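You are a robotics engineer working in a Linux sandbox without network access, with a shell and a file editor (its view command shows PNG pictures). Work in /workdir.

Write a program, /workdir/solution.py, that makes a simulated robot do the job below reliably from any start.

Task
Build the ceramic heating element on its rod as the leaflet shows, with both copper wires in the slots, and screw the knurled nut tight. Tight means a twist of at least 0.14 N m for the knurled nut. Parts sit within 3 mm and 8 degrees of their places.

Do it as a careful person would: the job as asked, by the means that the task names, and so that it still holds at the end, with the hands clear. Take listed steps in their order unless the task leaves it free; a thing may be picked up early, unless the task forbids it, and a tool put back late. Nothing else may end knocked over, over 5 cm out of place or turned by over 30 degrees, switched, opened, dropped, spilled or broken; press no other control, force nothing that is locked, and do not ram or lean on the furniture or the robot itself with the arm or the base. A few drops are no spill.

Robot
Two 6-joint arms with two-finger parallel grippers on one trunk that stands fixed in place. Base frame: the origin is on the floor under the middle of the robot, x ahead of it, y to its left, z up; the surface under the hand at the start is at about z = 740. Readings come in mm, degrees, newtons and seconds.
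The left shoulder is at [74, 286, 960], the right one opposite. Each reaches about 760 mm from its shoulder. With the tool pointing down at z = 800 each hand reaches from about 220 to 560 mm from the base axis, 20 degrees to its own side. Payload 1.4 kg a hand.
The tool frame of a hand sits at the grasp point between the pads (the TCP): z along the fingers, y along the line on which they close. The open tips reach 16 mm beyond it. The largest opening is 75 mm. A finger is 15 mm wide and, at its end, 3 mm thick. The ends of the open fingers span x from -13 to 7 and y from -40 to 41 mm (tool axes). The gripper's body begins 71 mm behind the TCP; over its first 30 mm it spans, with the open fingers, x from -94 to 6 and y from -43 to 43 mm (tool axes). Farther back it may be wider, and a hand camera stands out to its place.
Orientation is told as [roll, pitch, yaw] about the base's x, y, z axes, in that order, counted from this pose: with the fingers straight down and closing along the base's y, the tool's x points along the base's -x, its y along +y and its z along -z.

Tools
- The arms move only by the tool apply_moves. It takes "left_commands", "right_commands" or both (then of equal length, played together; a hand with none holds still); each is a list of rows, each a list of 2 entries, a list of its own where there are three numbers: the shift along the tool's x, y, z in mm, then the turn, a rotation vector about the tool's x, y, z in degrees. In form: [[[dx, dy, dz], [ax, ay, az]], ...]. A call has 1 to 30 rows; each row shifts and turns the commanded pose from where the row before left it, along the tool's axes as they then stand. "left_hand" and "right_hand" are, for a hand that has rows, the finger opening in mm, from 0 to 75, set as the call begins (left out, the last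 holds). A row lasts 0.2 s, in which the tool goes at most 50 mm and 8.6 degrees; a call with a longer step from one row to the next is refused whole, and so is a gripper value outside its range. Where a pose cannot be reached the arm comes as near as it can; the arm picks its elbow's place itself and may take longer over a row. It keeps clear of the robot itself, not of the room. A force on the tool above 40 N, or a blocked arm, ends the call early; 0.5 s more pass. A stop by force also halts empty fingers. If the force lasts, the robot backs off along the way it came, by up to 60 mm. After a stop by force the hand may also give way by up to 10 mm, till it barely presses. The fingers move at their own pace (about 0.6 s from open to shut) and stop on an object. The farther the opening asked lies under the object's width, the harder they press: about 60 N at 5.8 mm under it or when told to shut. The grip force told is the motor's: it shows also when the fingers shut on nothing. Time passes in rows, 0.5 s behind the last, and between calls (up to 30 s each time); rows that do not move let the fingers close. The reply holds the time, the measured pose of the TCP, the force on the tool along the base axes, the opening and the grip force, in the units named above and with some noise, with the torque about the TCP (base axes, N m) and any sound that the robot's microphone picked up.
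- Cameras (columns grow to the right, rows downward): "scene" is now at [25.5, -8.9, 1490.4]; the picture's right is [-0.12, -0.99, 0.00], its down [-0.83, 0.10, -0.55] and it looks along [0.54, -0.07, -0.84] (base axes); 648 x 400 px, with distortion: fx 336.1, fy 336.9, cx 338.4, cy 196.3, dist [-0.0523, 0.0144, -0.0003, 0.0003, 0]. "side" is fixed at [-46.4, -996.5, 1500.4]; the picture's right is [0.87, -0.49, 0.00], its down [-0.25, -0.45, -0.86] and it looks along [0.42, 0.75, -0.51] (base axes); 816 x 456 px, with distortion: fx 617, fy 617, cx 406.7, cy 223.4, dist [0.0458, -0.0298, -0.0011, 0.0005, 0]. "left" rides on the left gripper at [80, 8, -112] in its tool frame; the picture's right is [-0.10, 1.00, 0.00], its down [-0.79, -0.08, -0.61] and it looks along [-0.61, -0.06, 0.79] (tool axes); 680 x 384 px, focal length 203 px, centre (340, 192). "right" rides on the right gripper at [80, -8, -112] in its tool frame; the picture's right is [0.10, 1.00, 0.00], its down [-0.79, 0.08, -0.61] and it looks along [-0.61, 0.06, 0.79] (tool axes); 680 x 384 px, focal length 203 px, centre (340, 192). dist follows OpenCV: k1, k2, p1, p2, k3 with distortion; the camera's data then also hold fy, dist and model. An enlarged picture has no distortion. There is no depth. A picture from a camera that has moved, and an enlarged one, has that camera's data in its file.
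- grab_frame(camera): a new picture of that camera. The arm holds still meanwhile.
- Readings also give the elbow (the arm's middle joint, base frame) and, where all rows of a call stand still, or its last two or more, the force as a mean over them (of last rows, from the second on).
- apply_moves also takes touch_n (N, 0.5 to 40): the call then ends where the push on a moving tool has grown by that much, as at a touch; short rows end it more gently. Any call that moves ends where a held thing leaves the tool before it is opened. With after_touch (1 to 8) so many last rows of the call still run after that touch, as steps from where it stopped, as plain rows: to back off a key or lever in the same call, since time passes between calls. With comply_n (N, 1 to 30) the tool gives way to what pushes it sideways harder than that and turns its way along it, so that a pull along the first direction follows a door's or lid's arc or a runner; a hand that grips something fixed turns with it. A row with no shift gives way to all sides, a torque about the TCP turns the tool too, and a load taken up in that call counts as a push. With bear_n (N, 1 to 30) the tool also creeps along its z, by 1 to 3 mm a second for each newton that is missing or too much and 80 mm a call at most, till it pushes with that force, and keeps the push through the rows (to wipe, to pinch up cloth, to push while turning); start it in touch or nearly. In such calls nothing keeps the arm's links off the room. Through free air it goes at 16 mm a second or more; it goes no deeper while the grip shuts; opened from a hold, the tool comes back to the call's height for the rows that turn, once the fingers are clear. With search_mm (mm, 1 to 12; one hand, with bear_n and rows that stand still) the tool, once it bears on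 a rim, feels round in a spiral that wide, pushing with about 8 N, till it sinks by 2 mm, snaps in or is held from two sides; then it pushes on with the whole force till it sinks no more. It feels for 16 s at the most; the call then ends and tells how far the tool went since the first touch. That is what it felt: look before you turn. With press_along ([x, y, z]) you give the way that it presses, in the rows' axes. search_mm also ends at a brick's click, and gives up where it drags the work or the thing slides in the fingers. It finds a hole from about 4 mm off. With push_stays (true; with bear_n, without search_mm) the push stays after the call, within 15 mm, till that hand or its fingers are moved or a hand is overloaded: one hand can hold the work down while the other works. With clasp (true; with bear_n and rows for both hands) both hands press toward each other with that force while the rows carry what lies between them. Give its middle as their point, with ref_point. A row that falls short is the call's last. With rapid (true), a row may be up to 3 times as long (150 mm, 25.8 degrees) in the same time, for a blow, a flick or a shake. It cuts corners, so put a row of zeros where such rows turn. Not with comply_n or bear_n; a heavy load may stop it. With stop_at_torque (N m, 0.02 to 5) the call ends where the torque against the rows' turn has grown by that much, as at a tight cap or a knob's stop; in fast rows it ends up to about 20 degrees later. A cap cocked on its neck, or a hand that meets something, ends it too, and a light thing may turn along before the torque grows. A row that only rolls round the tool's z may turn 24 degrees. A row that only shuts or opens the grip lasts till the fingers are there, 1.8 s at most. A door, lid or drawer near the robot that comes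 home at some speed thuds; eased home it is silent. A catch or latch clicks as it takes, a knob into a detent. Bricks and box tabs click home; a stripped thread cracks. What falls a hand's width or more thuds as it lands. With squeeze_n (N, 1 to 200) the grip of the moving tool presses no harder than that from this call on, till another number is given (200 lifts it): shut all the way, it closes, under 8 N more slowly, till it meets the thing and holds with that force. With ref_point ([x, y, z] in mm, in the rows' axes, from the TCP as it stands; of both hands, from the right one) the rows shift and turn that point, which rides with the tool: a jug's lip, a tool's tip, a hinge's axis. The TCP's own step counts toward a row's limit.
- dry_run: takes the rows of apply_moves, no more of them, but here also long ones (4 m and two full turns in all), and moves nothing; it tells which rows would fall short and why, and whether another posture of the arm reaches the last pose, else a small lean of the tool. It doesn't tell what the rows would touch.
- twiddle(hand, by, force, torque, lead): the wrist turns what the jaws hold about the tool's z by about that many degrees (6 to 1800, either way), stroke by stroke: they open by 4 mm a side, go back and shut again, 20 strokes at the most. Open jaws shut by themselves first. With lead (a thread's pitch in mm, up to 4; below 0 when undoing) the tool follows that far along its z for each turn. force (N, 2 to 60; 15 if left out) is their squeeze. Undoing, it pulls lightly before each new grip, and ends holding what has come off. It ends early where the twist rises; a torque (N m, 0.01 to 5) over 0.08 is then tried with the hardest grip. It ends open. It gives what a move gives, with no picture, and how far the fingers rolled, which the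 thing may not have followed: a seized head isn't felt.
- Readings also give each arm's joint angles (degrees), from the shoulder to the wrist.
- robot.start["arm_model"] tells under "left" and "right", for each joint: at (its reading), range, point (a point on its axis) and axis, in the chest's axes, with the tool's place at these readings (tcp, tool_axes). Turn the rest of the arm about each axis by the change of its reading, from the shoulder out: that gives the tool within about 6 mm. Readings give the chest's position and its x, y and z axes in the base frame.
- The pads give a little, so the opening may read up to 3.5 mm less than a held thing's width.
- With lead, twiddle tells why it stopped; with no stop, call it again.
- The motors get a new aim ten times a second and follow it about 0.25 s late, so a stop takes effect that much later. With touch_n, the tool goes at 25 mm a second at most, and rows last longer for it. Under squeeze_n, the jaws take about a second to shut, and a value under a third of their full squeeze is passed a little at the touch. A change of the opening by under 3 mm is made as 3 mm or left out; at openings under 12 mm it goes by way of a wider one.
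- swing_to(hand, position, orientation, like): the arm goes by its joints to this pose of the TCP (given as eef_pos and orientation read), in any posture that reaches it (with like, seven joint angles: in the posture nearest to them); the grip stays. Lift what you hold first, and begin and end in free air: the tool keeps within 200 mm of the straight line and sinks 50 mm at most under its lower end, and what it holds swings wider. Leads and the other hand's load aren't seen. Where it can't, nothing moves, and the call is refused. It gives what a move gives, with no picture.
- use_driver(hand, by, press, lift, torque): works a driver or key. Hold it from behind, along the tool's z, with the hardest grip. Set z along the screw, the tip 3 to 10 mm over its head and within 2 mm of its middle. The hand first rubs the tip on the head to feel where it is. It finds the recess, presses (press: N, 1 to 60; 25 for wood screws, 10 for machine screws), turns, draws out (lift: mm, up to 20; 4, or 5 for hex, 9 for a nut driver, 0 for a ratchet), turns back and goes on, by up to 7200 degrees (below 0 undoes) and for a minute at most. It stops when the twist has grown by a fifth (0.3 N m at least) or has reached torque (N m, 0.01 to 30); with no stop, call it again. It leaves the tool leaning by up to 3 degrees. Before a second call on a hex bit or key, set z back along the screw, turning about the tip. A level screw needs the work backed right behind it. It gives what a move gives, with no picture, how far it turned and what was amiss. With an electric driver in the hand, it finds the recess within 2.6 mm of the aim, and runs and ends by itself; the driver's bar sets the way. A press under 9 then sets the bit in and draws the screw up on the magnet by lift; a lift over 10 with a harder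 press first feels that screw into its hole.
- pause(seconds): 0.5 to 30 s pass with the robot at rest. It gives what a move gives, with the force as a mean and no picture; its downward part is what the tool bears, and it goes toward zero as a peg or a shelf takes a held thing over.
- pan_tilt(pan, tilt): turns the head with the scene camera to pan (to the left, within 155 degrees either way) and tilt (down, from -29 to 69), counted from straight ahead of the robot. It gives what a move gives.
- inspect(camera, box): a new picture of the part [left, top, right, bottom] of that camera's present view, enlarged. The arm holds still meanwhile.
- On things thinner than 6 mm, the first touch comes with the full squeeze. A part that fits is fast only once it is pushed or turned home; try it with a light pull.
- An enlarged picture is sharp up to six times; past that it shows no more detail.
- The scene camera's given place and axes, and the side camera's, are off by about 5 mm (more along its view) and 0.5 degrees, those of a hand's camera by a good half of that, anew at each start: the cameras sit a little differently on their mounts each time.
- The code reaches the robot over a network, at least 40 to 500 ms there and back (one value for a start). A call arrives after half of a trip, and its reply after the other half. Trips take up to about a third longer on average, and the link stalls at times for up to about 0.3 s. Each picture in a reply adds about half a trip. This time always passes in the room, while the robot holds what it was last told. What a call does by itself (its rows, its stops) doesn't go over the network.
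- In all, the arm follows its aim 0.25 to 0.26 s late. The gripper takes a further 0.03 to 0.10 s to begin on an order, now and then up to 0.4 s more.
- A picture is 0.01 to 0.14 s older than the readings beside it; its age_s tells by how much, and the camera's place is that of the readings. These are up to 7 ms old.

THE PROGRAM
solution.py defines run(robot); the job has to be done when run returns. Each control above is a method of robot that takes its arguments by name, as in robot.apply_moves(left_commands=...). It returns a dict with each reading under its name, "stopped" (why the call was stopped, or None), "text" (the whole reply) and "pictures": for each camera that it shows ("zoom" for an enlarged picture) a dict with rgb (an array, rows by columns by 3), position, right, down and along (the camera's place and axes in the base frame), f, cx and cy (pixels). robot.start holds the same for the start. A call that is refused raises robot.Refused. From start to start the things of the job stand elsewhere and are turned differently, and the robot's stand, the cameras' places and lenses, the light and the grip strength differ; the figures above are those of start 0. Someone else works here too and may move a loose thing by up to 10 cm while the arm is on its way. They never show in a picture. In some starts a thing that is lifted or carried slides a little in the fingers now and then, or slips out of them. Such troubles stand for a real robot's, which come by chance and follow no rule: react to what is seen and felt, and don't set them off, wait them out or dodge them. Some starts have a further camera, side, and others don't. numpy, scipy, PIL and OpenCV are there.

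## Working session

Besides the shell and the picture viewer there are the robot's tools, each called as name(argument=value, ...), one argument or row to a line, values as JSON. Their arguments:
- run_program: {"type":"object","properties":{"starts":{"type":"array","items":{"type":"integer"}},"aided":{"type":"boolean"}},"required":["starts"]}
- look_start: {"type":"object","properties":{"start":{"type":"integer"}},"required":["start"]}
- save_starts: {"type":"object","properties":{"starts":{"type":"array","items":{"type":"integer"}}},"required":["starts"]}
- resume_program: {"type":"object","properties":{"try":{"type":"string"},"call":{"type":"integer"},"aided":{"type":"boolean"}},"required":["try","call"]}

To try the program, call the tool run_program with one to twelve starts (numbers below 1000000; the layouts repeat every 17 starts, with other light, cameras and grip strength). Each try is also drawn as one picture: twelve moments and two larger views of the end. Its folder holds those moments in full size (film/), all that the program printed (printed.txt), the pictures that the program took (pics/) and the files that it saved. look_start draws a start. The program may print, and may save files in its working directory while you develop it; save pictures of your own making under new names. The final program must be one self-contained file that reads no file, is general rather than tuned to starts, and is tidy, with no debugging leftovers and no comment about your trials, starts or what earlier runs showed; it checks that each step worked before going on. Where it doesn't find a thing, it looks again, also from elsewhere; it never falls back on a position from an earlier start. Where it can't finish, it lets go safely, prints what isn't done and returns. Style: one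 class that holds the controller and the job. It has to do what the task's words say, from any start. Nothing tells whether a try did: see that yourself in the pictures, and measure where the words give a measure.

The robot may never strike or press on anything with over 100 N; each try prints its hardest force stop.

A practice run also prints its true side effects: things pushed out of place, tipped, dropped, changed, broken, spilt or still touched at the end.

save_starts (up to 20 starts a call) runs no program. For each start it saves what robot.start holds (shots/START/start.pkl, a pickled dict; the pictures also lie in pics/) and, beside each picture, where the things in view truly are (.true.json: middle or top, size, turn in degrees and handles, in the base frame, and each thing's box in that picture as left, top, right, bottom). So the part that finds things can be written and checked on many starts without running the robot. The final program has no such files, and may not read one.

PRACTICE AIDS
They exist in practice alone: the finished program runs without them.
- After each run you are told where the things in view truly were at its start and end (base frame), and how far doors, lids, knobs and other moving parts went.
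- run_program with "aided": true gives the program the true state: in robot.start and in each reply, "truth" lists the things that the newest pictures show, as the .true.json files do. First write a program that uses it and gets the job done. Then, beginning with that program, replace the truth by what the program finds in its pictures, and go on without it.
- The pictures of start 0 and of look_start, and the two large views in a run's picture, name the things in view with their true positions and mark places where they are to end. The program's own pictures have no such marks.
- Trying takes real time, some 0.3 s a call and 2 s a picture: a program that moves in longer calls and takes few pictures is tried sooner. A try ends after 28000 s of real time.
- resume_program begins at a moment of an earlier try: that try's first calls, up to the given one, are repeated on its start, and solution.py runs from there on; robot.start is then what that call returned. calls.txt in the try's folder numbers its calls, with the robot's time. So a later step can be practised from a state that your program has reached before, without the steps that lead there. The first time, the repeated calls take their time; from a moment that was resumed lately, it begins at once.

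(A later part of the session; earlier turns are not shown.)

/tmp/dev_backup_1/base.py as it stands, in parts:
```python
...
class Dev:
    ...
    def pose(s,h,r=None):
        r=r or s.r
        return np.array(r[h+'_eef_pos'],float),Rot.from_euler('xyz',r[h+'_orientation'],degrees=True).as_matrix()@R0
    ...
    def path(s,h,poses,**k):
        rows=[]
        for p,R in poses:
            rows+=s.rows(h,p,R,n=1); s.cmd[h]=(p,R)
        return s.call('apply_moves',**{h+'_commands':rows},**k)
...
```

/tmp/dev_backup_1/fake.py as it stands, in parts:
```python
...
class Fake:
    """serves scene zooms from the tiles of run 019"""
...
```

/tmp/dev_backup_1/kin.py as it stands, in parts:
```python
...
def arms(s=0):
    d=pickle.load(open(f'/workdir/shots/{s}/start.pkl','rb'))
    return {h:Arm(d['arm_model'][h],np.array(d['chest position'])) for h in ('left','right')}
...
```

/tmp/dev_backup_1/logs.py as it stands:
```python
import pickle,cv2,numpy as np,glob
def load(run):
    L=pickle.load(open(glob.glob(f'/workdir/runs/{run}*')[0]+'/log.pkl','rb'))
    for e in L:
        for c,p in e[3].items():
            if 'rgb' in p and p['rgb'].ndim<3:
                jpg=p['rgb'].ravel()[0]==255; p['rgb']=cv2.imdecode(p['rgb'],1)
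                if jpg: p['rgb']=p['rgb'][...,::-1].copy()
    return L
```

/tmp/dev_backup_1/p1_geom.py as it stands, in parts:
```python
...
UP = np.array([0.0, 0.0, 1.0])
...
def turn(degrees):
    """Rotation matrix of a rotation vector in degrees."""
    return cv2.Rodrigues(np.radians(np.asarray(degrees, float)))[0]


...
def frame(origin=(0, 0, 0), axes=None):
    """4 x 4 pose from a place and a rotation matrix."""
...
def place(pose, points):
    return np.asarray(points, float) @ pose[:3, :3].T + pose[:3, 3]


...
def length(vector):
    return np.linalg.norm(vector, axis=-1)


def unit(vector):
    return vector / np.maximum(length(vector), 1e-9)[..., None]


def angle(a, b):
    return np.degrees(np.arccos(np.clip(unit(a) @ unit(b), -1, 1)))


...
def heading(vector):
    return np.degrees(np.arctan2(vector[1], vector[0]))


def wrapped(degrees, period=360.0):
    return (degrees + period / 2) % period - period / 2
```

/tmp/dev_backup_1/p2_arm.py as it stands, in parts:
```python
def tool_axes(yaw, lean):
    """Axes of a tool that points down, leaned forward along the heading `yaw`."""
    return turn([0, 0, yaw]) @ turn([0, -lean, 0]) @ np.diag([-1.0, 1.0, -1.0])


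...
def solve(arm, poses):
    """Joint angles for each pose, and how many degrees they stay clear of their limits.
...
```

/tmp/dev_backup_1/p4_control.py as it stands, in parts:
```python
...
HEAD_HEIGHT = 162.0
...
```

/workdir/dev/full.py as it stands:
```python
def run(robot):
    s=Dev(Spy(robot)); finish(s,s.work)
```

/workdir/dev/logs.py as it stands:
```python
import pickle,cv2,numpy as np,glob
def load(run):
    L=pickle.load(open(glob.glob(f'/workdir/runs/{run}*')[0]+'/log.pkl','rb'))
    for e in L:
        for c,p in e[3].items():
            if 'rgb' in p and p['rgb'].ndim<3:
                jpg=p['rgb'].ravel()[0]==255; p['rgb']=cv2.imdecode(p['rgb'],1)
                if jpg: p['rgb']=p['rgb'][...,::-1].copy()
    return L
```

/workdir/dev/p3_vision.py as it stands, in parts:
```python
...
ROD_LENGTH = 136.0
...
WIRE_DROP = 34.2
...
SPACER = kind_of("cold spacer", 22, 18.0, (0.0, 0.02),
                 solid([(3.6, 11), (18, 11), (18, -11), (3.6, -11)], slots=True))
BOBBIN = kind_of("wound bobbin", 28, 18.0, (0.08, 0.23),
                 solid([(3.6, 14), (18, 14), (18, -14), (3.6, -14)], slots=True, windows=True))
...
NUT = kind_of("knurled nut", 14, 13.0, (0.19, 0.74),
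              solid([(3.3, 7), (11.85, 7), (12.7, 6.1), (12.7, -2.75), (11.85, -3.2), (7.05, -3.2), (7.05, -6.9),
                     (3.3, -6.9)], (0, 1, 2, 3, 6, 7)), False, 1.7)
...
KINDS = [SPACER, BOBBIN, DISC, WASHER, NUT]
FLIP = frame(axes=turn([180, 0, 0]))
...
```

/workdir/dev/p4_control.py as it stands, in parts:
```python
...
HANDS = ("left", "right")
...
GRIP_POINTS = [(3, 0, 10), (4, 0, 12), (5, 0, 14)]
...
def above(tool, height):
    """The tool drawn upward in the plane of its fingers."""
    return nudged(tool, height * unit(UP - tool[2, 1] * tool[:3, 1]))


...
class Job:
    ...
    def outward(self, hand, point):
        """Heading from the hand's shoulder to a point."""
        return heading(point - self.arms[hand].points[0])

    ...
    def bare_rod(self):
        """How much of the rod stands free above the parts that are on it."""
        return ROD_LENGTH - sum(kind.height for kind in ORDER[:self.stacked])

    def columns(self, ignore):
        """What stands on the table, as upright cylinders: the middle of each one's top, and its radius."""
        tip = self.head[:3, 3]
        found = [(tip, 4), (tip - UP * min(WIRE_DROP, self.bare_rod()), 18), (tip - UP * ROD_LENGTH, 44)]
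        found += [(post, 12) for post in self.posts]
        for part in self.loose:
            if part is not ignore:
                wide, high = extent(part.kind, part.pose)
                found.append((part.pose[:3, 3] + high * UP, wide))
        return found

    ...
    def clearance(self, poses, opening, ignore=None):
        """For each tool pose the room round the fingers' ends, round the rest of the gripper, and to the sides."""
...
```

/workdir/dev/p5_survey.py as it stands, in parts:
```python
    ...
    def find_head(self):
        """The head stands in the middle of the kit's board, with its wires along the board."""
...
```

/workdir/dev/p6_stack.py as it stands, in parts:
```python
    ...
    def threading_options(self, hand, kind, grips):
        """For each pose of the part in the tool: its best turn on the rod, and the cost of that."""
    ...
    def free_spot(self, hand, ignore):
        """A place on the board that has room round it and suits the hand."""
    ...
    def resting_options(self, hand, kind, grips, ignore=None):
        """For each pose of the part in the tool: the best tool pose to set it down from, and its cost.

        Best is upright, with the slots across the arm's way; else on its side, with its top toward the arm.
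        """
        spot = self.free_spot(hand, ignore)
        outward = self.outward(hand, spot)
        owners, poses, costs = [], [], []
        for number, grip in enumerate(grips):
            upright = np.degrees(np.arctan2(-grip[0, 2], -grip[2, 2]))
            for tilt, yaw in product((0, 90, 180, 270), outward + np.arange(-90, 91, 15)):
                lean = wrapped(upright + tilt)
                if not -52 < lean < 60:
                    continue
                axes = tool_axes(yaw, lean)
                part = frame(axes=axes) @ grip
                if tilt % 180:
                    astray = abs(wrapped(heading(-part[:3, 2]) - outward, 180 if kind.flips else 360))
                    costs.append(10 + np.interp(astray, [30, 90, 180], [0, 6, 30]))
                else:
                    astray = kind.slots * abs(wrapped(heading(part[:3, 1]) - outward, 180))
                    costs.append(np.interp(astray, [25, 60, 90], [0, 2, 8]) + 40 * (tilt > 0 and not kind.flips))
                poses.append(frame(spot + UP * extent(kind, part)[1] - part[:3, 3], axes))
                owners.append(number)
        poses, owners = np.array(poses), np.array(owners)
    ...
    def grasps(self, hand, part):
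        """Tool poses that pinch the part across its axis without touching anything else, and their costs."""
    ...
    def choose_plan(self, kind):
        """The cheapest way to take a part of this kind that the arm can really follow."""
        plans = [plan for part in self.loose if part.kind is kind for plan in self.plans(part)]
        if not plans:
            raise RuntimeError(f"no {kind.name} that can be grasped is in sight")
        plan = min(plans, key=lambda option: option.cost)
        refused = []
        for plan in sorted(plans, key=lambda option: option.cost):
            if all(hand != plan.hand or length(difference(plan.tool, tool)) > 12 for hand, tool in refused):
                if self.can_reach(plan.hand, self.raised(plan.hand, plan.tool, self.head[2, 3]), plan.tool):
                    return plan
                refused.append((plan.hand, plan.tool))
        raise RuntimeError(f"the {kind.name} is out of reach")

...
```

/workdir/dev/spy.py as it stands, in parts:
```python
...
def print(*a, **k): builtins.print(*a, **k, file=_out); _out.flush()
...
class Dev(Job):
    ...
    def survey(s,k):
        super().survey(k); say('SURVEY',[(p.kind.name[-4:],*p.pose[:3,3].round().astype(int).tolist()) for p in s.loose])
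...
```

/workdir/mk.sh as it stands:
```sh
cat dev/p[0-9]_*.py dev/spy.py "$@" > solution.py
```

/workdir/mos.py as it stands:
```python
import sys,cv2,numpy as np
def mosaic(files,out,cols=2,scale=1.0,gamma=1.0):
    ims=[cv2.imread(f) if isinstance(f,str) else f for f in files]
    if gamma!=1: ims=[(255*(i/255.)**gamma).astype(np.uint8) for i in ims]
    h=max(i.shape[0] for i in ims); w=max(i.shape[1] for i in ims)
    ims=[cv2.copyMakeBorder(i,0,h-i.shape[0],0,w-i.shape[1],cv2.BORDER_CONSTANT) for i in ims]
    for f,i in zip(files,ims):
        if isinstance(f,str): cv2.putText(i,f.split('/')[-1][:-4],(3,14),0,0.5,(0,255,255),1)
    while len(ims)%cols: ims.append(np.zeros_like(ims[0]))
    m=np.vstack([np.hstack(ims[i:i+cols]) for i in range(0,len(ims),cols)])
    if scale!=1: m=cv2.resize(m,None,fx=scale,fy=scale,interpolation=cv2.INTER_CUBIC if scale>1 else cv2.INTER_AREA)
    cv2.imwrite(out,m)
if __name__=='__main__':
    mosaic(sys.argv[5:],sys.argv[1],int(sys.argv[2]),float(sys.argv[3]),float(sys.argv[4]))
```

```bash
cd /workdir && cat > dev/t31.py <<'EOF'
import sys,time; sys.path.insert(0,'dev')
from lib import *
import json
class T(Job):
    def can_reach(s,*a): return True
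from fake import Fake
LAY={17:0,26:9,27:10,28:11,32:15,33:16}
def setup(n):
    st=pickle.load(open(f'shots/{n}/start.pkl','rb')); K={k.name:k for k in KINDS}
    src=[k for k,v in LAY.items() if v==n]
    if src:
        s=T(Fake(src[0])); s.park=lambda h:0; s.find_head(); s.survey(SPACER)
    else:
        s=T(Record(start=st)); tr={}
        for c in ('scene','left','right','side'):
            try: J=json.load(open(f'shots/{n}/pics/000_{c}.true.json'))
            except Exception: continue
            for t in (J if isinstance(J,list) else J.get('things',[])): tr[(t['name'],tuple(t['centre']))]=t
        y0=[t['centre'][1]+{'end disc':210,'thick washer':110,'element head':0}[t['name']] for t in tr.values() if t['name'] in('end disc','thick washer','element head')][0]
        s.head=frame([520,y0,914],turn([0,0,-90])); s.loose=[Record(kind=K[t['name']],pose=frame(t['centre'],turn([0,0,t['yaw']]))) for t in tr.values() if t['name'] in K]
        s.posts=[np.array([550,y0-210,767.]),np.array([460,y0-110,763.])]
    return s
if __name__=='__main__':
  for n in range(17):
    s=setup(n)
    print(n,s.head[:3,3].round(),[s.arms[h].points[0].round() for h in HANDS])
    for p in s.loose:
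        if p.kind in (SPACER,BOBBIN,NUT): print('    ',p.kind.name,p.pose[:3,3].round(),(p.pose[:3,3]-s.head[:3,3]).round()[:2],'axis',p.pose[:3,2].round(2),'slots',p.pose[:3,0].round(2))
EOF
python3 dev/t31.py
```

```text
0 [513. -98. 914.] [array([ 60., 300., 919.]), array([  60., -300.,  919.])]
     knurled nut [392. -56. 759.] [-121.   42.] axis [ 0. -0.  1.] slots [ 1. -0. -0.]
     wound bobbin [566. -27. 766.] [53. 71.] axis [ 0. -0.  1.] slots [ 0.28  0.96 -0.  ]
     cold spacer [378.  56. 760.] [-135.  154.] axis [-0.61 -0.01  0.79] slots [-0.67  0.53 -0.52]
     wound bobbin [489. 161. 766.] [-24. 259.] axis [-0.  0.  1.] slots [-0.86  0.51 -0.  ]
     wound bobbin [ 680. -134.  758.] [167. -36.] axis [1.   0.06 0.02] slots [-0.06  0.86  0.51]
1 [520.   0. 914.] [array([ 60., 300., 919.]), array([  60., -300.,  919.])]
     cold spacer [503. 117. 763.] [-17. 117.] axis [0. 0. 1.] slots [0.99 0.1  0.  ]
     wound bobbin [411. 176. 766.] [-109.  176.] axis [0. 0. 1.] slots [-0.19  0.98  0.  ]
     wound bobbin [479. 189. 766.] [-41. 189.] axis [0. 0. 1.] slots [0.99 0.12 0.  ]
     wound bobbin [569. -74. 766.] [ 49. -74.] axis [0. 0. 1.] slots [ 0.42 -0.91  0.  ]
     knurled nut [ 509. -163.  759.] [ -11. -163.] axis [ 0. -0.  1.] slots [-0.98 -0.21 -0.  ]
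2 [ 520. -100.  914.] [array([ 60., 300., 919.]), array([  60., -300.,  919.])]
     cold spacer [513.  13. 763.] [ -7. 113.] axis [0. 0. 1.] slots [ 0.41 -0.91  0.  ]
     wound bobbin [ 608. -222.  766.] [  88. -122.] axis [0. 0. 1.] slots [0.02 1.   0.  ]
     wound bobbin [471. 128. 766.] [-49. 228.] axis [0. 0. 1.] slots [-0.37  0.93  0.  ]
     wound bobbin [625. -94. 766.] [105.   6.] axis [0. 0. 1.] slots [0.39 0.92 0.  ]
     knurled nut [ 394. -264.  759.] [-126. -164.] axis [0. 0. 1.] slots [-0.36  0.93  0.  ]
3 [520.   0. 914.] [array([ 60., 300., 919.]), array([  60., -300.,  919.])]
     cold spacer [ 624. -198.  763.] [ 104. -198.] axis [ 0. -0.  1.] slots [-1.   -0.05 -0.  ]
     wound bobbin [472. 154. 766.] [-48. 154.] axis [0. 0. 1.] slots [0.33 0.95 0.  ]
     wound bobbin [408. 180. 766.] [-112.  180.] axis [ 0. -0.  1.] slots [-0.64 -0.77 -0.  ]
     wound bobbin [525. 188. 766.] [  5. 188.] axis [0. 0. 1.] slots [ 1.   -0.03  0.  ]
     knurled nut [372. -66. 747.] [-148.  -66.] axis [0. 0. 1.] slots [1.   0.02 0.  ]
4 [520.   0. 914.] [array([ 60., 300., 919.]), array([  60., -300.,  919.])]
     cold spacer [ 569. -308.  751.] [  49. -308.] axis [0. 0. 1.] slots [ 0.98 -0.19  0.  ]
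     wound bobbin [573. -81. 766.] [ 53. -81.] axis [0. 0. 1.] slots [-0.98  0.19  0.  ]
     wound bobbin [461. 229. 766.] [-59. 229.] axis [ 0. -0.  1.] slots [-0.97 -0.26 -0.  ]
     wound bobbin [584. 214. 766.] [ 64. 214.] axis [0. 0. 1.] slots [0.56 0.83 0.  ]
     knurled nut [370. -33. 747.] [-150.  -33.] axis [0. 0. 1.] slots [0.75 0.66 0.  ]
5 [520.   0. 914.] [array([ 60., 300., 919.]), array([  60., -300.,  919.])]
     cold spacer [567. -76. 763.] [ 47. -76.] axis [0. 0. 1.] slots [0.22 0.97 0.  ]
     wound bobbin [467. 259. 766.] [-53. 259.] axis [0. 0. 1.] slots [0.45 0.89 0.  ]
     wound bobbin [535. 290. 754.] [ 15. 290.] axis [0. 0. 1.] slots [-0.33  0.95  0.  ]
     wound bobbin [620.  64. 766.] [100.  64.] axis [0. 0. 1.] slots [-0.62  0.79  0.  ]
     knurled nut [505. -90. 759.] [-15. -90.] axis [0. 0. 1.] slots [0.75 0.66 0.  ]
6 [520.   0. 914.] [array([ 60., 300., 919.]), array([  60., -300.,  919.])]
     cold spacer [409.  85. 763.] [-111.   85.] axis [0. 0. 1.] slots [-0.02  1.    0.  ]
     wound bobbin [391. 189. 766.] [-129.  189.] axis [0. 0. 1.] slots [ 0.47 -0.88  0.  ]
     wound bobbin [511. 291. 754.] [ -9. 291.] axis [0. 0. 1.] slots [0.24 0.97 0.  ]
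     wound bobbin [597.  18. 766.] [77. 18.] axis [0. 0. 1.] slots [0.96 0.29 0.  ]
     knurled nut [ 420. -261.  759.] [-100. -261.] axis [0. 0. 1.] slots [0.63 0.78 0.  ]
7 [520.   0. 914.] [array([ 60., 300., 919.]), array([  60., -300.,  919.])]
     cold spacer [630.  21. 763.] [110.  21.] axis [ 0. -0.  1.] slots [-0.64 -0.77 -0.  ]
     wound bobbin [638. -77. 766.] [118. -77.] axis [0. 0. 1.] slots [0.39 0.92 0.  ]
     wound bobbin [430. 197. 766.] [-90. 197.] axis [ 0. -0.  1.] slots [-0.77 -0.64 -0.  ]
     wound bobbin [539.  85. 766.] [19. 85.] axis [0. 0. 1.] slots [ 0.78 -0.63  0.  ]
     knurled nut [ 402. -158.  759.] [-118. -158.] axis [0. 0. 1.] slots [0.66 0.75 0.  ]
8 [520.   0. 914.] [array([ 60., 300., 919.]), array([  60., -300.,  919.])]
     cold spacer [631. 189. 763.] [111. 189.] axis [0. 0. 1.] slots [0.97 0.26 0.  ]
     wound bobbin [552. 241. 766.] [ 32. 241.] axis [0. 0. 1.] slots [0.63 0.78 0.  ]
     wound bobbin [540. 125. 766.] [ 20. 125.] axis [0. 0. 1.] slots [-0.87  0.48  0.  ]
     wound bobbin [447. 208. 766.] [-73. 208.] axis [0. 0. 1.] slots [ 0.98 -0.19  0.  ]
     knurled nut [400.  37. 759.] [-120.   37.] axis [0. 0. 1.] slots [ 0.26 -0.97  0.  ]
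9 [526.  51. 914.] [array([ 60., 300., 919.]), array([  60., -300.,  919.])]
     knurled nut [ 469. -229.  753.] [ -57. -280.] axis [ 0.06 -0.55  0.83] slots [ 1.   -0.03 -0.09]
     wound bobbin [409. 142. 766.] [-117.   91.] axis [-0.  0.  1.] slots [-0.08  1.   -0.  ]
     wound bobbin [630. -62. 766.] [ 104. -114.] axis [-0. -0.  1.] slots [0.26 0.97 0.  ]
     cold spacer [424. 207. 763.] [-102.  156.] axis [0. 0. 1.] slots [ 0.98 -0.21 -0.  ]
     wound bobbin [648.  39. 766.] [122. -12.] axis [-0. -0.  1.] slots [-0.73  0.68  0.  ]
10 [523.  -1. 914.] [array([ 60., 300., 919.]), array([  60., -300.,  919.])]
     knurled nut [441.  19. 759.] [-83.  20.] axis [0. 0. 1.] slots [ 1.  0. -0.]
     cold spacer [497.  82. 763.] [-26.  84.] axis [-0.  0.  1.] slots [ 0.99 -0.11  0.  ]
     wound bobbin [623. 214. 766.] [100. 215.] axis [0. 0. 1.] slots [-0.73  0.68 -0.  ]
     wound bobbin [489. 183. 766.] [-34. 184.] axis [0. 0. 1.] slots [ 0.93  0.36 -0.  ]
     wound bobbin [518. 283. 761.] [ -5. 284.] axis [0.   0.49 0.87] slots [-0.53 -0.74  0.41]
11 [521. -53. 914.] [array([ 60., 300., 919.]), array([  60., -300.,  919.])]
     knurled nut [395. -84. 759.] [-126.  -31.] axis [ 0. -0.  1.] slots [ 1.  0. -0.]
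     wound bobbin [456. 153. 766.] [-65. 206.] axis [ 0. -0.  1.] slots [-0.65  0.76  0.  ]
     wound bobbin [379. 116. 761.] [-142.  169.] axis [-0.47  0.02  0.88] slots [0.51 0.83 0.25]
     cold spacer [ 571. -210.  763.] [  50. -157.] axis [-0.  0.  1.] slots [-0.96  0.26 -0.  ]
     wound bobbin [638. 114. 766.] [117. 167.] axis [-0. -0.  1.] slots [-0.88  0.47 -0.  ]
12 [520. 100. 914.] [array([ 60., 300., 919.]), array([  60., -300.,  919.])]
     cold spacer [ 612. -145.  763.] [  92. -245.] axis [ 0. -0.  1.] slots [-1.   -0.02 -0.  ]
     wound bobbin [523. 342. 766.] [  3. 242.] axis [ 0. -0.  1.] slots [-0.99 -0.12 -0.  ]
     wound bobbin [414. 196. 766.] [-106.   96.] axis [0. 0. 1.] slots [-0.09  1.    0.  ]
     wound bobbin [510. 410. 754.] [-10. 310.] axis [0. 0. 1.] slots [0.93 0.36 0.  ]
     knurled nut [ 445. -136.  759.] [ -75. -236.] axis [0. 0. 1.] slots [ 0.99 -0.12  0.  ]
13 [520. -50. 914.] [array([ 60., 300., 919.]), array([  60., -300.,  919.])]
     cold spacer [539.  53. 763.] [ 19. 103.] axis [0. 0. 1.] slots [-0.87  0.48  0.  ]
     wound bobbin [508. 248. 754.] [-12. 298.] axis [0. 0. 1.] slots [ 0.57 -0.82  0.  ]
     wound bobbin [415. 189. 766.] [-105.  239.] axis [ 0. -0.  1.] slots [-0.8 -0.6 -0. ]
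     wound bobbin [639. -60. 766.] [119. -10.] axis [0. 0. 1.] slots [0.71 0.71 0.  ]
     knurled nut [ 505. -177.  759.] [ -15. -127.] axis [0. 0. 1.] slots [-1.  0.  0.]
14 [520.   0. 914.] [array([ 60., 300., 919.]), array([  60., -300.,  919.])]
     cold spacer [582.  95. 763.] [62. 95.] axis [0. 0. 1.] slots [0.05 1.   0.  ]
     wound bobbin [632.  46. 766.] [112.  46.] axis [0. 0. 1.] slots [-0.07  1.    0.  ]
     wound bobbin [465. 260. 766.] [-55. 260.] axis [ 0. -0.  1.] slots [-0.99 -0.14 -0.  ]
     wound bobbin [560. 293. 754.] [ 40. 293.] axis [0. 0. 1.] slots [0.37 0.93 0.  ]
     knurled nut [ 361. -113.  747.] [-159. -113.] axis [0. 0. 1.] slots [ 0.97 -0.26  0.  ]
15 [523.  50. 914.] [array([ 60., 300., 919.]), array([  60., -300.,  919.])]
     knurled nut [428.  -5. 759.] [-94. -55.] axis [-0. -0.  1.] slots [1. 0. 0.]
     wound bobbin [636. -77. 766.] [ 114. -127.] axis [-0.  0.  1.] slots [ 0.2   0.98 -0.  ]
     wound bobbin [477. 234. 766.] [-46. 184.] axis [ 0. -0.  1.] slots [-0.9   0.43  0.  ]
     wound bobbin [478. 340. 760.] [-44. 290.] axis [-0.01  0.41  0.91] slots [-0.15  0.9  -0.41]
     cold spacer [642. 112. 763.] [119.  63.] axis [-0. -0.  1.] slots [0.77 0.63 0.  ]
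16 [510. -57. 914.] [array([ 60., 300., 919.]), array([  60., -300.,  919.])]
     cold spacer [649.  18. 760.] [139.  75.] axis [0.6 0.  0.8] slots [-0.46  0.82  0.34]
     wound bobbin [546. 196. 766.] [ 36. 253.] axis [0. 0. 1.] slots [ 0.37  0.93 -0.  ]
     wound bobbin [393. 146. 766.] [-117.  203.] axis [0. 0. 1.] slots [ 0.32  0.95 -0.  ]
     knurled nut [ 486. -336.  755.] [ -24. -279.] axis [-0.31 -0.83  0.46] slots [ 0.91 -0.13  0.39]
     wound bobbin [462. 240. 754.] [-48. 297.] axis [-0. -0.  1.] slots [0.63 0.77 0.  ]
```

```bash
cd /workdir && cat > dev/t32.py <<'EOF'
import sys,time; sys.path.insert(0,'dev')
from t31 import *
def dbg(s,part):
    print(part.kind.name,part.pose[:3,3].round(),part.pose[:3,2])
    kind, axis = part.kind, part.pose[:3, 2]
    middle = place(part.pose, kind.waist * UP)
    for hand in HANDS:
        poses,tag=[],[]
        for yaw, lean in product(s.outward(hand, middle) + np.arange(-90, 91, 6), (-30,-15,0, 12, 24, 34, 42, 46, 50, 55,60,65)):
            level = tool_axes(yaw, lean)
            across = np.cross(axis, level[:, 2])
            across = unit(across) * np.sign(across @ level[:, 1]) if length(across) > 0.15 else level[:, 1]
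            if abs(across @ axis) < 0.05 and abs(across[2]) < 0.65:
                axes = np.c_[np.cross(across, level[:, 2]), across, level[:, 2]]
                poses += [frame(middle - axes @ point, axes) for point in GRIP_POINTS]; tag+=[(round(yaw),lean,p[2],round(across[2],2)) for p in GRIP_POINTS]
        poses=np.array(poses)
        tips, body, around = s.clearance(poses, 2 * kind.radius + 18, part)
        r0,r1=(solve(s.arms[hand], [above(pose, rise) for pose in poses])[1] for rise in (0, 45))
        room=np.minimum(r0,r1)
        m=np.minimum(np.minimum(tips+1.5,body-5),room-4)
        for i in np.argsort(-m)[:8]: print('  ',hand,tag[i],'tips %.1f body %.1f around %.1f room %.1f %.1f'%(tips[i],body[i],around[i],r0[i],r1[i]))
s=setup(6); s.stacked=3; dbg(s,[p for p in s.loose if p.pose[0,3]>590 and p.kind is BOBBIN][0])
s=setup(16); dbg(s,[p for p in s.loose if p.kind is SPACER][0])
s=setup(0); s.stacked=3; dbg(s,[p for p in s.loose if p.pose[0,3]>660][0])
print(s.arms['left'].limits)
EOF
python3 dev/t32.py
```

```text
wound bobbin [597.  18. 766.] [0. 0. 1.]
   left (-88, 55, 14, np.float64(-0.0)) tips 4.6 body 4.8 around 79.4 room 10.7 6.6
   left (-58, 42, 14, np.float64(-0.0)) tips 1.7 body 4.3 around 83.2 room 34.5 31.6
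   left (-70, 42, 14, np.float64(-0.0)) tips 1.6 body 4.3 around 81.2 room 23.6 19.6
   left (-64, 42, 14, np.float64(-0.0)) tips 1.4 body 4.3 around 82.4 room 29.8 26.5
   left (-76, 42, 14, np.float64(-0.0)) tips 2.3 body 4.3 around 80.3 room 14.9 9.4
   left (-82, 55, 14, np.float64(-0.0)) tips 4.1 body 3.8 around 79.7 room 26.3 24.1
   left (-64, 46, 14, np.float64(-0.0)) tips 1.2 body 3.2 around 82.3 room 36.9 34.5
   left (-58, 46, 14, np.float64(-0.0)) tips 1.5 body 3.2 around 83.7 room 41.5 39.3
   right (79, 50, 14, np.float64(0.0)) tips 1.8 body 2.0 around 79.9 room 17.3 13.8
   right (79, 46, 14, np.float64(0.0)) tips 2.1 body 1.5 around 79.9 room 7.3 0.4
   right (79, 46, 12, np.float64(0.0)) tips 2.5 body 1.1 around 78.7 room 7.0 0.3
   right (85, 55, 14, np.float64(0.0)) tips 1.0 body 0.4 around 79.5 room 12.7 9.4
   right (79, 55, 14, np.float64(0.0)) tips 1.5 body 0.4 around 79.9 room 26.0 24.1
   right (79, 50, 12, np.float64(0.0)) tips 2.3 body -0.0 around 78.7 room 17.0 13.6
   right (79, 46, 10, np.float64(0.0)) tips 2.9 body -1.0 around 77.5 room 6.6 0.1
   right (85, 55, 12, np.float64(0.0)) tips 1.4 body -1.6 around 78.4 room 12.4 9.3
cold spacer [649.  18. 760.] [0.6 0.  0.8]
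   left (-20, 42, 14, np.float64(-0.14)) tips 8.7 body 19.3 around 31.3 room 17.0 15.0
   left (-32, 46, 14, np.float64(-0.23)) tips 9.2 body 15.1 around 26.9 room 26.6 25.1
   left (-20, 46, 14, np.float64(-0.15)) tips 8.5 body 17.9 around 31.5 room 28.1 27.2
   left (-26, 42, 14, np.float64(-0.18)) tips 8.0 body 18.0 around 29.1 room 17.0 14.9
   left (-2, 46, 12, np.float64(-0.01)) tips 7.9 body 14.6 around 36.9 room 17.9 15.4
   left (-2, 46, 10, np.float64(-0.01)) tips 8.3 body 14.4 around 35.1 room 17.4 15.0
   left (-26, 46, 12, np.float64(-0.19)) tips 7.7 body 14.4 around 27.5 room 27.6 26.7
   left (-26, 42, 12, np.float64(-0.18)) tips 7.7 body 15.8 around 27.6 room 16.5 14.5
   right (4, 50, 14, np.float64(0.03)) tips 6.4 body 4.3 around 38.1 room 16.4 15.0
   right (4, 50, 12, np.float64(0.03)) tips 7.3 body 4.3 around 36.2 room 15.7 14.5
   right (4, 50, 10, np.float64(0.03)) tips 7.3 body 4.2 around 34.3 room 15.0 13.9
   right (-2, 50, 14, np.float64(-0.01)) tips 7.2 body 11.8 around 39.3 room 6.6 2.5
   right (-2, 50, 12, np.float64(-0.01)) tips 8.1 body 9.7 around 37.4 room 5.7 1.7
   right (-2, 50, 10, np.float64(-0.01)) tips 7.9 body 7.7 around 35.4 room 4.8 0.8
   right (-8, 55, 14, np.float64(-0.07)) tips 6.6 body -1.5 around 37.3 room 9.3 4.9
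   right (4, 55, 14, np.float64(0.04)) tips 6.4 body -1.6 around 38.8 room 27.8 27.6
wound bobbin [ 680. -134.  758.] [1.   0.06 0.02]
   left (-125, -30, 10, np.float64(-0.41)) tips -1.2 body -0.1 around 1.2 room -99.0 -99.0
   left (-125, -30, 12, np.float64(-0.41)) tips 0.3 body -0.1 around 3.4 room -99.0 -99.0
   left (-125, -30, 14, np.float64(-0.41)) tips 1.7 body 1.4 around 5.7 room -99.0 -99.0
   left (-125, -15, 10, np.float64(-0.2)) tips 5.1 body 11.1 around 3.2 room -99.0 -99.0
   left (-125, -15, 12, np.float64(-0.2)) tips 6.8 body 12.9 around 5.4 room -99.0 -99.0
   left (-125, -15, 14, np.float64(-0.2)) tips 8.6 body 14.7 around 7.6 room -99.0 -99.0
   left (-125, 0, 10, np.float64(-0.0)) tips 11.8 body 23.2 around -21.1 room -99.0 -99.0
   left (-125, 0, 12, np.float64(-0.0)) tips 13.8 body 25.2 around -19.1 room -99.0 -99.0
   right (27, 42, 14, np.float64(0.33)) tips 6.0 body 12.7 around 2.7 room 21.0 19.5
   right (33, 42, 14, np.float64(0.4)) tips 4.1 body 16.2 around 1.4 room 15.6 13.8
   right (27, 42, 12, np.float64(0.33)) tips 3.9 body 10.6 around 1.3 room 20.6 19.3
   right (21, 42, 14, np.float64(0.26)) tips 8.1 body 9.7 around 4.1 room 24.0 22.6
   right (33, 46, 14, np.float64(0.45)) tips 2.8 body 9.4 around 1.1 room 26.2 25.4
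   right (33, 42, 12, np.float64(0.4)) tips 2.1 body 14.2 around 0.1 room 15.3 13.6
   right (27, 42, 10, np.float64(0.33)) tips 1.9 body 8.6 around -0.1 room 20.3 19.1
   right (33, 50, 14, np.float64(0.5)) tips 1.4 body 7.8 around 0.7 room 34.1 33.8
[[-148.  173.]
 [ -88.  118.]
 [   2.  175.]
 [ -88.   88.]
 [   2.  178.]
 [-118.  118.]]
```

```bash
cd /workdir && cat > dev/t33.py <<'EOF'
import sys,time; sys.path.insert(0,'dev')
from t31 import *
def dbg(s,part):
  for hand in HANDS:
    poses,costs=s.grasps(hand,part)
    if not len(poses): continue
    grips=np.linalg.inv(poses)@part.pose
    T,after=s.resting_options(hand,part.kind,grips,part)
    print(hand,len(poses),'spot',s.free_spot(hand,part))
    for i in np.argsort(costs+after)[:5]:
        t=T[i]; print('  grasp',round(heading(poses[i][:3,2])),round(angle(poses[i][:3,2],-UP)),'c',costs[i].round(1),'after',after[i].round(1),'set yaw',round(heading(-t[:3,0])),'lean',round(angle(t[:3,2],-UP)),t[:3,3].round(),np.round(s.clearance(t,50,part),1).ravel(),solve(s.arms[hand],t),(t@grips[i])[:3,2])
s=setup(16); dbg(s,[p for p in s.loose if p.kind is SPACER][0])
s=setup(0); s.stacked=3; P=[p for p in s.loose if p.pose[0,3]>660][0]; s.loose=[p for p in s.loose if p is P or p.kind not in (SPACER,BOBBIN)]; dbg(s,P)
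EOF
python3 dev/t33.py
```

```text
left 72 spot [590.  83. 752.]
  grasp -14 46 c 0.5 after 75.5 set yaw -52 lean 8 [593.  80. 779.] [10.7 30.7 35.6] (array([[ 25.02,  78.75,  27.  ,  75.77,  93.88, -25.5 ]]), array([-99.])) [ 0.61 -0.79  0.  ]
  grasp -8 46 c 0.6 after 75.5 set yaw -52 lean 8 [593.  80. 780.] [10.7 31.  36.3] (array([[ 24.99,  78.68,  27.  ,  75.74,  93.66, -25.63]]), array([-99.])) [ 0.61 -0.79  0.  ]
  grasp -14 46 c 0.7 after 75.5 set yaw -52 lean 8 [593.  79. 781.] [12.5 32.5 35.8] (array([[ 25.05,  78.58,  27.  ,  75.79,  93.88, -25.4 ]]), array([-99.])) [ 0.61 -0.79  0.  ]
  grasp -20 46 c 0.9 after 75.5 set yaw -52 lean 9 [594.  78. 781.] [12.4 32.1 34.7] (array([[ 25.09,  78.69,  27.  ,  75.83,  94.22, -25.19]]), array([-99.])) [ 0.61 -0.79  0.  ]
  grasp -8 46 c 1.0 after 75.5 set yaw -52 lean 8 [593.  79. 781.] [12.6 32.8 36.4] (array([[ 25.02,  78.52,  27.  ,  75.75,  93.67, -25.54]]), array([-99.])) [ 0.61 -0.79  0.  ]
right 24 spot [ 453. -298.  752.]
  grasp 33 42 c 7.3 after 10.0 set yaw -30 lean 35 [ 450. -296.  782.] [ 13.   33.4 135.5] (array([[  5.53,  26.3 , 125.84,  -1.62, 109.15,  30.13]]), array([49.16])) [ 0.87 -0.5   0.  ]
  grasp 27 42 c 7.4 after 10.0 set yaw -30 lean 37 [ 450. -296.  782.] [ 13.   32.6 135.6] (array([[  6.19,  25.81, 127.96,  -5.08, 110.59,  30.04]]), array([47.04])) [ 0.87 -0.5   0.  ]
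  grasp 21 42 c 7.6 after 10.0 set yaw -30 lean 39 [ 449. -296.  782.] [ 13.   31.9 135.5] (array([[  6.72,  25.52, 129.63,  -7.93, 111.77,  29.93]]), array([45.37])) [ 0.87 -0.5  -0.  ]
  grasp 15 42 c 7.8 after 10.0 set yaw -30 lean 40 [ 449. -296.  782.] [ 13.   31.4 135.5] (array([[  7.12,  25.36, 130.82, -10.05, 112.63,  29.83]]), array([44.18])) [ 0.87 -0.5  -0.  ]
  grasp 21 42 c 8.2 after 10.0 set yaw -30 lean 39 [ 450. -296.  780.] [ 10.8  29.7 133.8] (array([[  6.68,  25.99, 129.62,  -8.4 , 111.74,  29.89]]), array([45.38])) [ 0.87 -0.5  -0.  ]
```

```bash
cd /workdir && cat > dev/t34.py <<'EOF'
import sys,time; sys.path.insert(0,'dev')
from t31 import *
s=setup(0); s.stacked=3; P=[p for p in s.loose if p.pose[0,3]>660][0]; s.loose=[p for p in s.loose if p is P or p.kind not in (SPACER,BOBBIN)]
hand='right'; poses,costs=s.grasps(hand,P)
for lie in (P.pose,P.pose@FLIP):
    grips=np.linalg.inv(poses)@lie; t,c=s.threading_options(hand,P.kind,grips)
    H=np.linalg.inv(grips)
    for i in np.argsort(costs)[:8]: print(round(heading(poses[i][:3,2])),round(angle(poses[i][:3,2],-UP)),costs[i].round(1),t[i],c[i],H[i][:3,0],H[i][:3,1],H[i][:3,2])
EOF
python3 dev/t34.py; python3 mos.py /tmp/a.png 2 1.2 1 shots/0/pics/000_scene.png shots/0/pics/000_side.png
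```

```text
33 42 7.3 180.0 inf [-0.07 -0.56 -0.82] [ 0.99 -0.12  0.  ] [-0.1  -0.82  0.57]
27 42 7.4 180.0 inf [-0.12 -0.59 -0.8 ] [ 0.98 -0.19  0.  ] [-0.15 -0.78  0.6 ]
21 42 7.6 180.0 inf [-0.17 -0.6  -0.78] [ 0.96 -0.27  0.  ] [-0.21 -0.75  0.62]
15 42 7.8 180.0 inf [-0.23 -0.6  -0.77] [ 0.94 -0.35  0.  ] [-0.27 -0.72  0.64]
21 42 8.2 180.0 inf [-0.17 -0.6  -0.78] [ 0.96 -0.27  0.  ] [-0.21 -0.75  0.62]
27 42 8.2 180.0 inf [-0.12 -0.59 -0.8 ] [ 0.98 -0.19  0.  ] [-0.15 -0.78  0.6 ]
27 42 8.4 180.0 inf [-0.12 -0.59 -0.8 ] [ 0.98 -0.19  0.  ] [-0.15 -0.78  0.6 ]
33 42 8.4 180.0 inf [-0.07 -0.56 -0.82] [ 0.99 -0.12  0.  ] [-0.1  -0.82  0.57]
33 42 7.3 0.0 inf [-0.07  0.56  0.82] [ 0.99  0.12 -0.  ] [-0.1   0.82 -0.57]
27 42 7.4 0.0 inf [-0.12  0.59  0.8 ] [ 0.98  0.19 -0.  ] [-0.15  0.78 -0.6 ]
21 42 7.6 0.0 inf [-0.17  0.6   0.78] [ 0.96  0.27 -0.  ] [-0.21  0.75 -0.62]
15 42 7.8 0.0 inf [-0.23  0.6   0.77] [ 0.94  0.35 -0.  ] [-0.27  0.72 -0.64]
21 42 8.2 0.0 inf [-0.17  0.6   0.78] [ 0.96  0.27 -0.  ] [-0.21  0.75 -0.62]
27 42 8.2 0.0 inf [-0.12  0.59  0.8 ] [ 0.98  0.19 -0.  ] [-0.15  0.78 -0.6 ]
27 42 8.4 0.0 inf [-0.12  0.59  0.8 ] [ 0.98  0.19 -0.  ] [-0.15  0.78 -0.6 ]
33 42 8.4 0.0 inf [-0.07  0.56  0.82] [ 0.99  0.12 -0.  ] [-0.1   0.82 -0.57]
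```

```bash
cd /workdir && python3 - <<'EOF'
import json,cv2
J=json.load(open('shots/6/pics/000_scene.true.json'))
for t in (J if isinstance(J,list) else J['things']): print(t)
im=cv2.imread('shots/6/pics/000_scene.png'); print(im.shape)
t=[t for t in (J if isinstance(J,list) else J['things']) if t['name']=='element head'][0]
l,tp,r,b=map(int,t['box']); c=im[max(0,tp-25):b+25,max(0,l-50):r+50]; cv2.imwrite('/tmp/a.png',cv2.resize(c,None,fx=6,fy=6,interpolation=cv2.INTER_CUBIC))
EOF
ls runs; ls runs/016*/ | head -50
```

```text
{'name': 'cold spacer', 'centre': [409.0, 85.0, 763.0], 'size': [35.0, 35.0, 22.0], 'yaw': 91.0, 'tilt': 0, 'foot_top_z': [752.0, 774.0], 'box': [255, 259, 273, 278]}
{'name': 'wound bobbin', 'centre': [391.0, 189.0, 766.0], 'size': [35.0, 35.0, 28.0], 'yaw': -62.0, 'tilt': 0, 'foot_top_z': [752.0, 780.0], 'box': [209, 274, 229, 294]}
{'name': 'wound bobbin', 'centre': [511.0, 291.0, 754.0], 'size': [35.0, 35.0, 28.0], 'yaw': 76.0, 'tilt': 0, 'foot_top_z': [740.0, 768.0], 'box': [169, 239, 187, 258]}
{'name': 'wound bobbin', 'centre': [597.0, 18.0, 766.0], 'size': [35.0, 35.0, 28.0], 'yaw': 17.0, 'tilt': 0, 'foot_top_z': [752.0, 780.0], 'box': [276, 191, 289, 209]}
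{'name': 'end disc', 'centre': [550.0, -210.0, 767.0], 'size': [35.0, 35.0, 12.0], 'yaw': -90.0, 'tilt': 0, 'foot_top_z': [761.0, 773.0], 'box': [365, 194, 374, 206]}
{'name': 'thick washer', 'centre': [460.0, -110.0, 763.0], 'size': [20.0, 20.0, 4.0], 'yaw': -90.0, 'tilt': 0, 'foot_top_z': [761.0, 765.0], 'box': [338, 232, 346, 239]}
{'name': 'knurled nut', 'centre': [420.0, -261.0, 759.0], 'size': [24.0, 24.0, 14.0], 'yaw': 51.0, 'tilt': 0, 'foot_top_z': [752.0, 766.0], 'box': [400, 233, 410, 244]}
{'name': 'element head', 'centre': [520.0, 0.0, 833.0], 'size': [48.0, 48.0, 162.0], 'yaw': -90.0, 'tilt': 0, 'foot_top_z': [752.0, 914.0], 'box': [282, 185, 305, 233]}
{'name': 'blue t-shirt', 'centre': [472.0, -448.0, 784.0], 'corners': [[407.0, -595.0, 747.0], [556.0, -548.0, 742.0], [535.0, -372.0, 801.0], [382.0, -376.0, 743.0]], 'top_z': 884.0, 'own_corners': [[378.0, -456.0, 743.0], [482.0, -429.0, 742.0], [391.0, -576.0, 752.0], [403.0, -388.0, 741.0]], 'lies_open': 0.12, 'neck': [582.0, -479.0, 744.0], 'box': [430, 159, 527, 247]}
{'name': 'element kit board', 'centre': [520.0, 0.0, 754.0], 'size': [540.0, 260.0, 28.0], 'yaw': -90.0, 'tilt': 0, 'foot_top_z': [740.0, 768.0], 'box': [185, 175, 412, 296]}
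(400, 648, 3)
002_start5
003_start5
005_start0
005_start10
005_start11
005_start16
005_start9
006_start5
007_start5
008_start5
009_start5
010_start12
010_start5
011_start5
012_start1
012_start12
012_start8
013_start1
013_start8
014_start1
014_start12
014_start3
014_start8
015_start1
016_start1
017_start1
018_start1
019_start17
019_start18
019_start22
019_start26
019_start27
019_start28
019_start32
019_start33
020_start17
calls.txt
film
film.png
log.pkl
out.txt
pics
printed.txt
solution.py
state_0025.pkl
v0002_nut.jpg
v0003_top.jpg
v0006_nut.jpg
v0007_top.jpg
v0008_rod.jpg
v0016_nut.jpg
v0018_nut.jpg
v0020_nut.jpg
v0022_nut.jpg
v0024_nut.jpg
```

View /tmp/a.png

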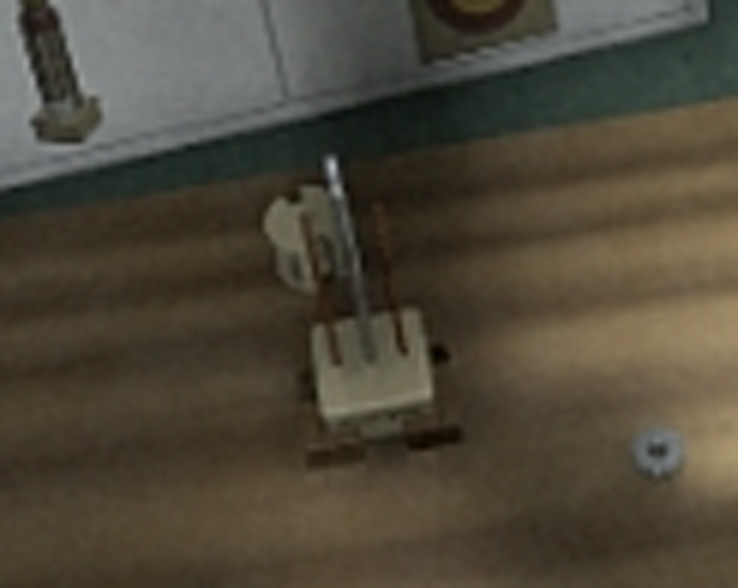

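```bash
cd /workdir && ls runs/018_start1/film; ls runs/018_start1/pics | head -5; ls shots/6/pics
```

```text
00_486s.png
01_513s.png
02_570s.png
03_600s.png
04_633s.png
05_704s.png
06_741s.png
07_829s.png
08_873s.png
09_920s.png
10_1023s.png
11_1023s.png
572_zoom.json
572_zoom.png
574_zoom.json
574_zoom.png
576_zoom.json
000_left.json
000_left.png
000_left.true.json
000_right.json
000_right.png
000_right.true.json
000_scene.json
000_scene.png
000_scene.true.json
000_side.json
000_side.png
000_side.true.json
```

```bash
cd /workdir && python3 - <<'EOF'
import re
p='dev/p4_control.py'; s=open(p).read()
s=s.replace("""        found = [(tip, 4), (tip - UP * min(WIRE_DROP, self.bare_rod()), 18), (tip - UP * ROD_LENGTH, 44)]
""","""        levels = ((0, 4), (min(WIRE_DROP, self.bare_rod()), 18), (ROD_LENGTH, 34), (HEAD_HEIGHT - 10, 46))
        found = [(tip - UP * depth, radius) for depth, radius in levels]
""")
open(p,'w').write(s)
p='dev/p6_stack.py'; s=open(p).read()
s=s.replace("""        Best is upright, with the slots across the arm's way; else on its side, with its top toward the arm.
        \"\"\"
        spot = self.free_spot(hand, ignore)
""","""        Best is upright, or so near it that it rocks upright, with the slots across the arm's way;
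        else on its side, with its top toward the arm.
        \"\"\"
        spot, rock = self.free_spot(hand, ignore), 12 if kind is NUT else 28
""")
s=s.replace("""                lean = wrapped(upright + tilt)
                if not -52 < lean < 60:
                    continue
                axes = tool_axes(yaw, lean)
""","""                lean = wrapped(upright + tilt)
                askew = 0 if tilt % 180 else np.clip(np.clip(lean, -25, 50) - lean, -rock, rock)
                if not -52 < lean + askew < 60:
                    continue
                axes = tool_axes(yaw, lean + askew)
""")
s=s.replace("""        plan = min(plans, key=lambda option: option.cost)
        refused""","""        refused""")
open(p,'w').write(s)
EOF
python3 dev/t33.py; timeout 550 python3 dev/t11.py
```

```text
left 74 spot [590.  83. 752.]
  grasp -20 46 c 0.9 after 0.3 set yaw -52 lean 53 [586.  89. 781.] [13.4 11.4 84.3] (array([[ 15.39,  51.56,  91.05,  -9.52,  61.31, -24.19]]), array([59.31])) [ 0.29 -0.37  0.88]
  grasp -26 46 c 1.4 after 0.2 set yaw -52 lean 52 [586.  89. 781.] [13.3 11.7 84.3] (array([[ 15.58,  51.67,  89.98,  -7.6 ,  61.86, -24.55]]), array([59.86])) [ 0.29 -0.37  0.88]
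  grasp -26 46 c 1.6 after 0.1 set yaw -52 lean 52 [586.  88. 779.] [11.3 12.  82.7] (array([[ 15.64,  52.08,  89.73,  -7.78,  61.91, -24.49]]), array([59.91])) [ 0.29 -0.37  0.88]
  grasp -14 46 c 0.7 after 1.1 set yaw -52 lean 54 [586.  89. 780.] [13.4  9.9 84.3] (array([[ 15.26,  51.5 ,  91.82, -10.96,  60.91, -23.92]]), array([58.91])) [ 0.29 -0.37  0.88]
  grasp -14 42 c 1.8 after 0.2 set yaw -52 lean 50 [586.  88. 779.] [11.2 11.5 82.7] (array([[ 16.04,  52.42,  87.34,  -3.66,  63.1 , -25.2 ]]), array([60.34])) [ 0.29 -0.37  0.88]
right 33 spot [ 453. -298.  752.]
  grasp 27 42 c 6.4 after 3.0 set yaw 75 lean 25 [ 455. -290.  782.] [ 13.3  16.  152.2] (array([[ 15.5 ,  55.29,  78.1 ,  59.87, 111.52, -57.29]]), array([28.13])) [ 0.12  0.45 -0.88]
  grasp 27 42 c 6.7 after 2.9 set yaw 75 lean 25 [ 455. -291.  781.] [ 11.9  16.8 149.5] (array([[ 15.3 ,  55.25,  78.54,  59.39, 111.57, -57.5 ]]), array([28.61])) [ 0.12  0.45 -0.88]
  grasp 27 46 c 6.4 after 3.3 set yaw 60 lean 25 [ 457. -290.  781.] [ 12.7  17.7 145.6] (array([[ 13.12,  62.47,  64.2 ,  70.91, 108.06, -44.38]]), array([17.09])) [ 0.21  0.36 -0.91]
  grasp 21 42 c 7.4 after 2.3 set yaw 75 lean 25 [ 455. -291.  780.] [ 11.6  16.6 149.3] (array([[ 15.27,  55.2 ,  78.64,  59.26, 111.48, -57.55]]), array([28.74])) [ 0.11  0.43 -0.9 ]
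  grasp 21 42 c 7.5 after 2.3 set yaw 75 lean 25 [ 455. -290.  782.] [ 13.   16.4 152. ] (array([[ 15.46,  55.24,  78.2 ,  59.74, 111.43, -57.35]]), array([28.26])) [ 0.11  0.43 -0.9 ]
0: acer l  -92 34 c4.4 | bbin r  35 46 c0.0 | bbin l  -45 46 c0.3 | bbin r REGRASP 27 42 c16.4 | disc r  47 46 c0.0 | sher r  31 46 c1.0 |  nut r  96 46 c0.5 | 7
1: acer l  -94 46 c0.4 | bbin l  -19 46 c0.0 | bbin l  63 46 c0.2 | bbin r  42 46 c0.5 | disc r  58 46 c0.0 | sher r  1 46 c1.0 |  nut r  -61 46 c0.5 | 7
2: acer r  53 46 c0.0 | bbin r  20 46 c0.0 | bbin r  46 46 c0.0 | bbin r  32 34 c4.7 | disc r  41 46 c0.0 | sher r  13 46 c1.0 |  nut r  -36 46 c0.5 | 6
3: acer r  -50 46 c2.2 | bbin l  -61 46 c0.0 | bbin l  -44 46 c0.0 | bbin l  58 46 c0.0 | disc r  -2 46 c0.0 | sher l  -58 46 c1.0 |  nut l  10 46 c0.5 | 7
4: acer r  -79 34 c1.7 | bbin l  -57 46 c0.0 | bbin l  68 46 c0.6 | bbin r  59 46 c0.9 | disc r  58 46 c0.0 | sher l  -76 46 c1.0 |  nut l  19 46 c0.5 | 6
5: acer r  30 46 c2.3 | bbin l  -12 46 c0.2 | bbin l  1 42 c1.0 | bbin l REGRASP 0 0 c7.0 | disc r  4 46 c0.0 | sher l  -4 46 c1.0 |  nut r  25 46 c0.5 | 11
6: acer l  -20 46 c0.0 | bbin r  56 46 c0.0 | bbin l  -76 46 c3.7 | bbin l REGRASP 0 0 c7.0 | disc r  -2 46 c0.0 | sher l  -22 46 c1.0 |  nut r  -6 46 c0.5 | 12
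7: acer l  -56 46 c0.4 | bbin l  -70 46 c0.0 | bbin r  -3 46 c0.5 | bbin l  6 46 c3.4 | disc r  4 46 c0.0 | sher l  -58 46 c1.0 |  nut l  -83 46 c0.5 | 6
8: acer l  -59 46 c0.2 | bbin l  53 46 c0.0 | bbin l  -25 46 c0.2 | bbin l  40 42 c0.5 | disc r  -8 46 c0.0 | sher r  103 46 c1.0 |  nut l  -110 46 c0.5 | 5
9: acer l  -80 46 c0.0 | bbin r  17 46 c0.0 | bbin r  34 46 c0.0 | bbin r  42 50 c3.5 | disc r  58 46 c0.0 | sher l  -83 46 c1.0 |  nut r  -80 12 c0.1 | 6
10: acer l  -104 46 c0.5 | bbin l  -87 46 c0.1 | bbin l  15 46 c0.0 | bbin l  88 12 c4.4 | disc r  22 46 c0.0 | sher r  61 46 c1.0 |  nut l  -66 46 c0.5 | 7
11: acer r  52 42 c1.4 | bbin r  61 46 c0.0 | bbin l  24 46 c0.7 | bbin r  94 34 c0.8 | disc r  4 46 c0.0 | sher r  55 46 c1.0 |  nut r  63 46 c0.5 | 7
12: acer r  -44 46 c1.8 | bbin l  71 46 c0.0 | bbin l  32 46 c0.0 | bbin l  86 42 c0.5 | disc r  -3 46 c0.0 | sher r  -18 46 c1.0 |  nut l  -79 46 c0.5 | 7
13: acer r  30 46 c0.2 | bbin r  96 46 c0.3 | bbin l  29 46 c1.5 | bbin l  -44 50 c3.6 | disc r  -13 46 c0.0 | sher r  31 46 c1.0 |  nut r  -33 46 c0.5 | 6
14: acer l  -33 46 c0.0 | bbin l  -18 46 c0.0 | bbin l  66 46 c0.0 | bbin l REGRASP 53 12 c7.0 | disc r  -2 46 c0.0 | sher l  -10 46 c1.0 |  nut l  -12 46 c0.5 | 11
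15: acer l  -30 46 c0.0 | bbin r  15 46 c0.0 | bbin l  39 46 c0.0 | bbin l  -1 42 c1.0 | disc r  57 46 c0.0 | sher l  -78 46 c1.0 |  nut l  -88 46 c0.5 | 6
16: acer l REGRASP -20 46 c8.1 | bbin l  -49 46 c0.0 | bbin l  -36 46 c0.2 | bbin l  81 42 c6.4 | disc r  34 46 c0.0 | sher r  67 46 c1.0 |  nut r  -17 12 c4.5 | 7
```

```bash
cd /workdir && sh mk.sh dev/full.py && python3 -c "import ast;ast.parse(open('solution.py').read())"
```

```text
(no output)
```

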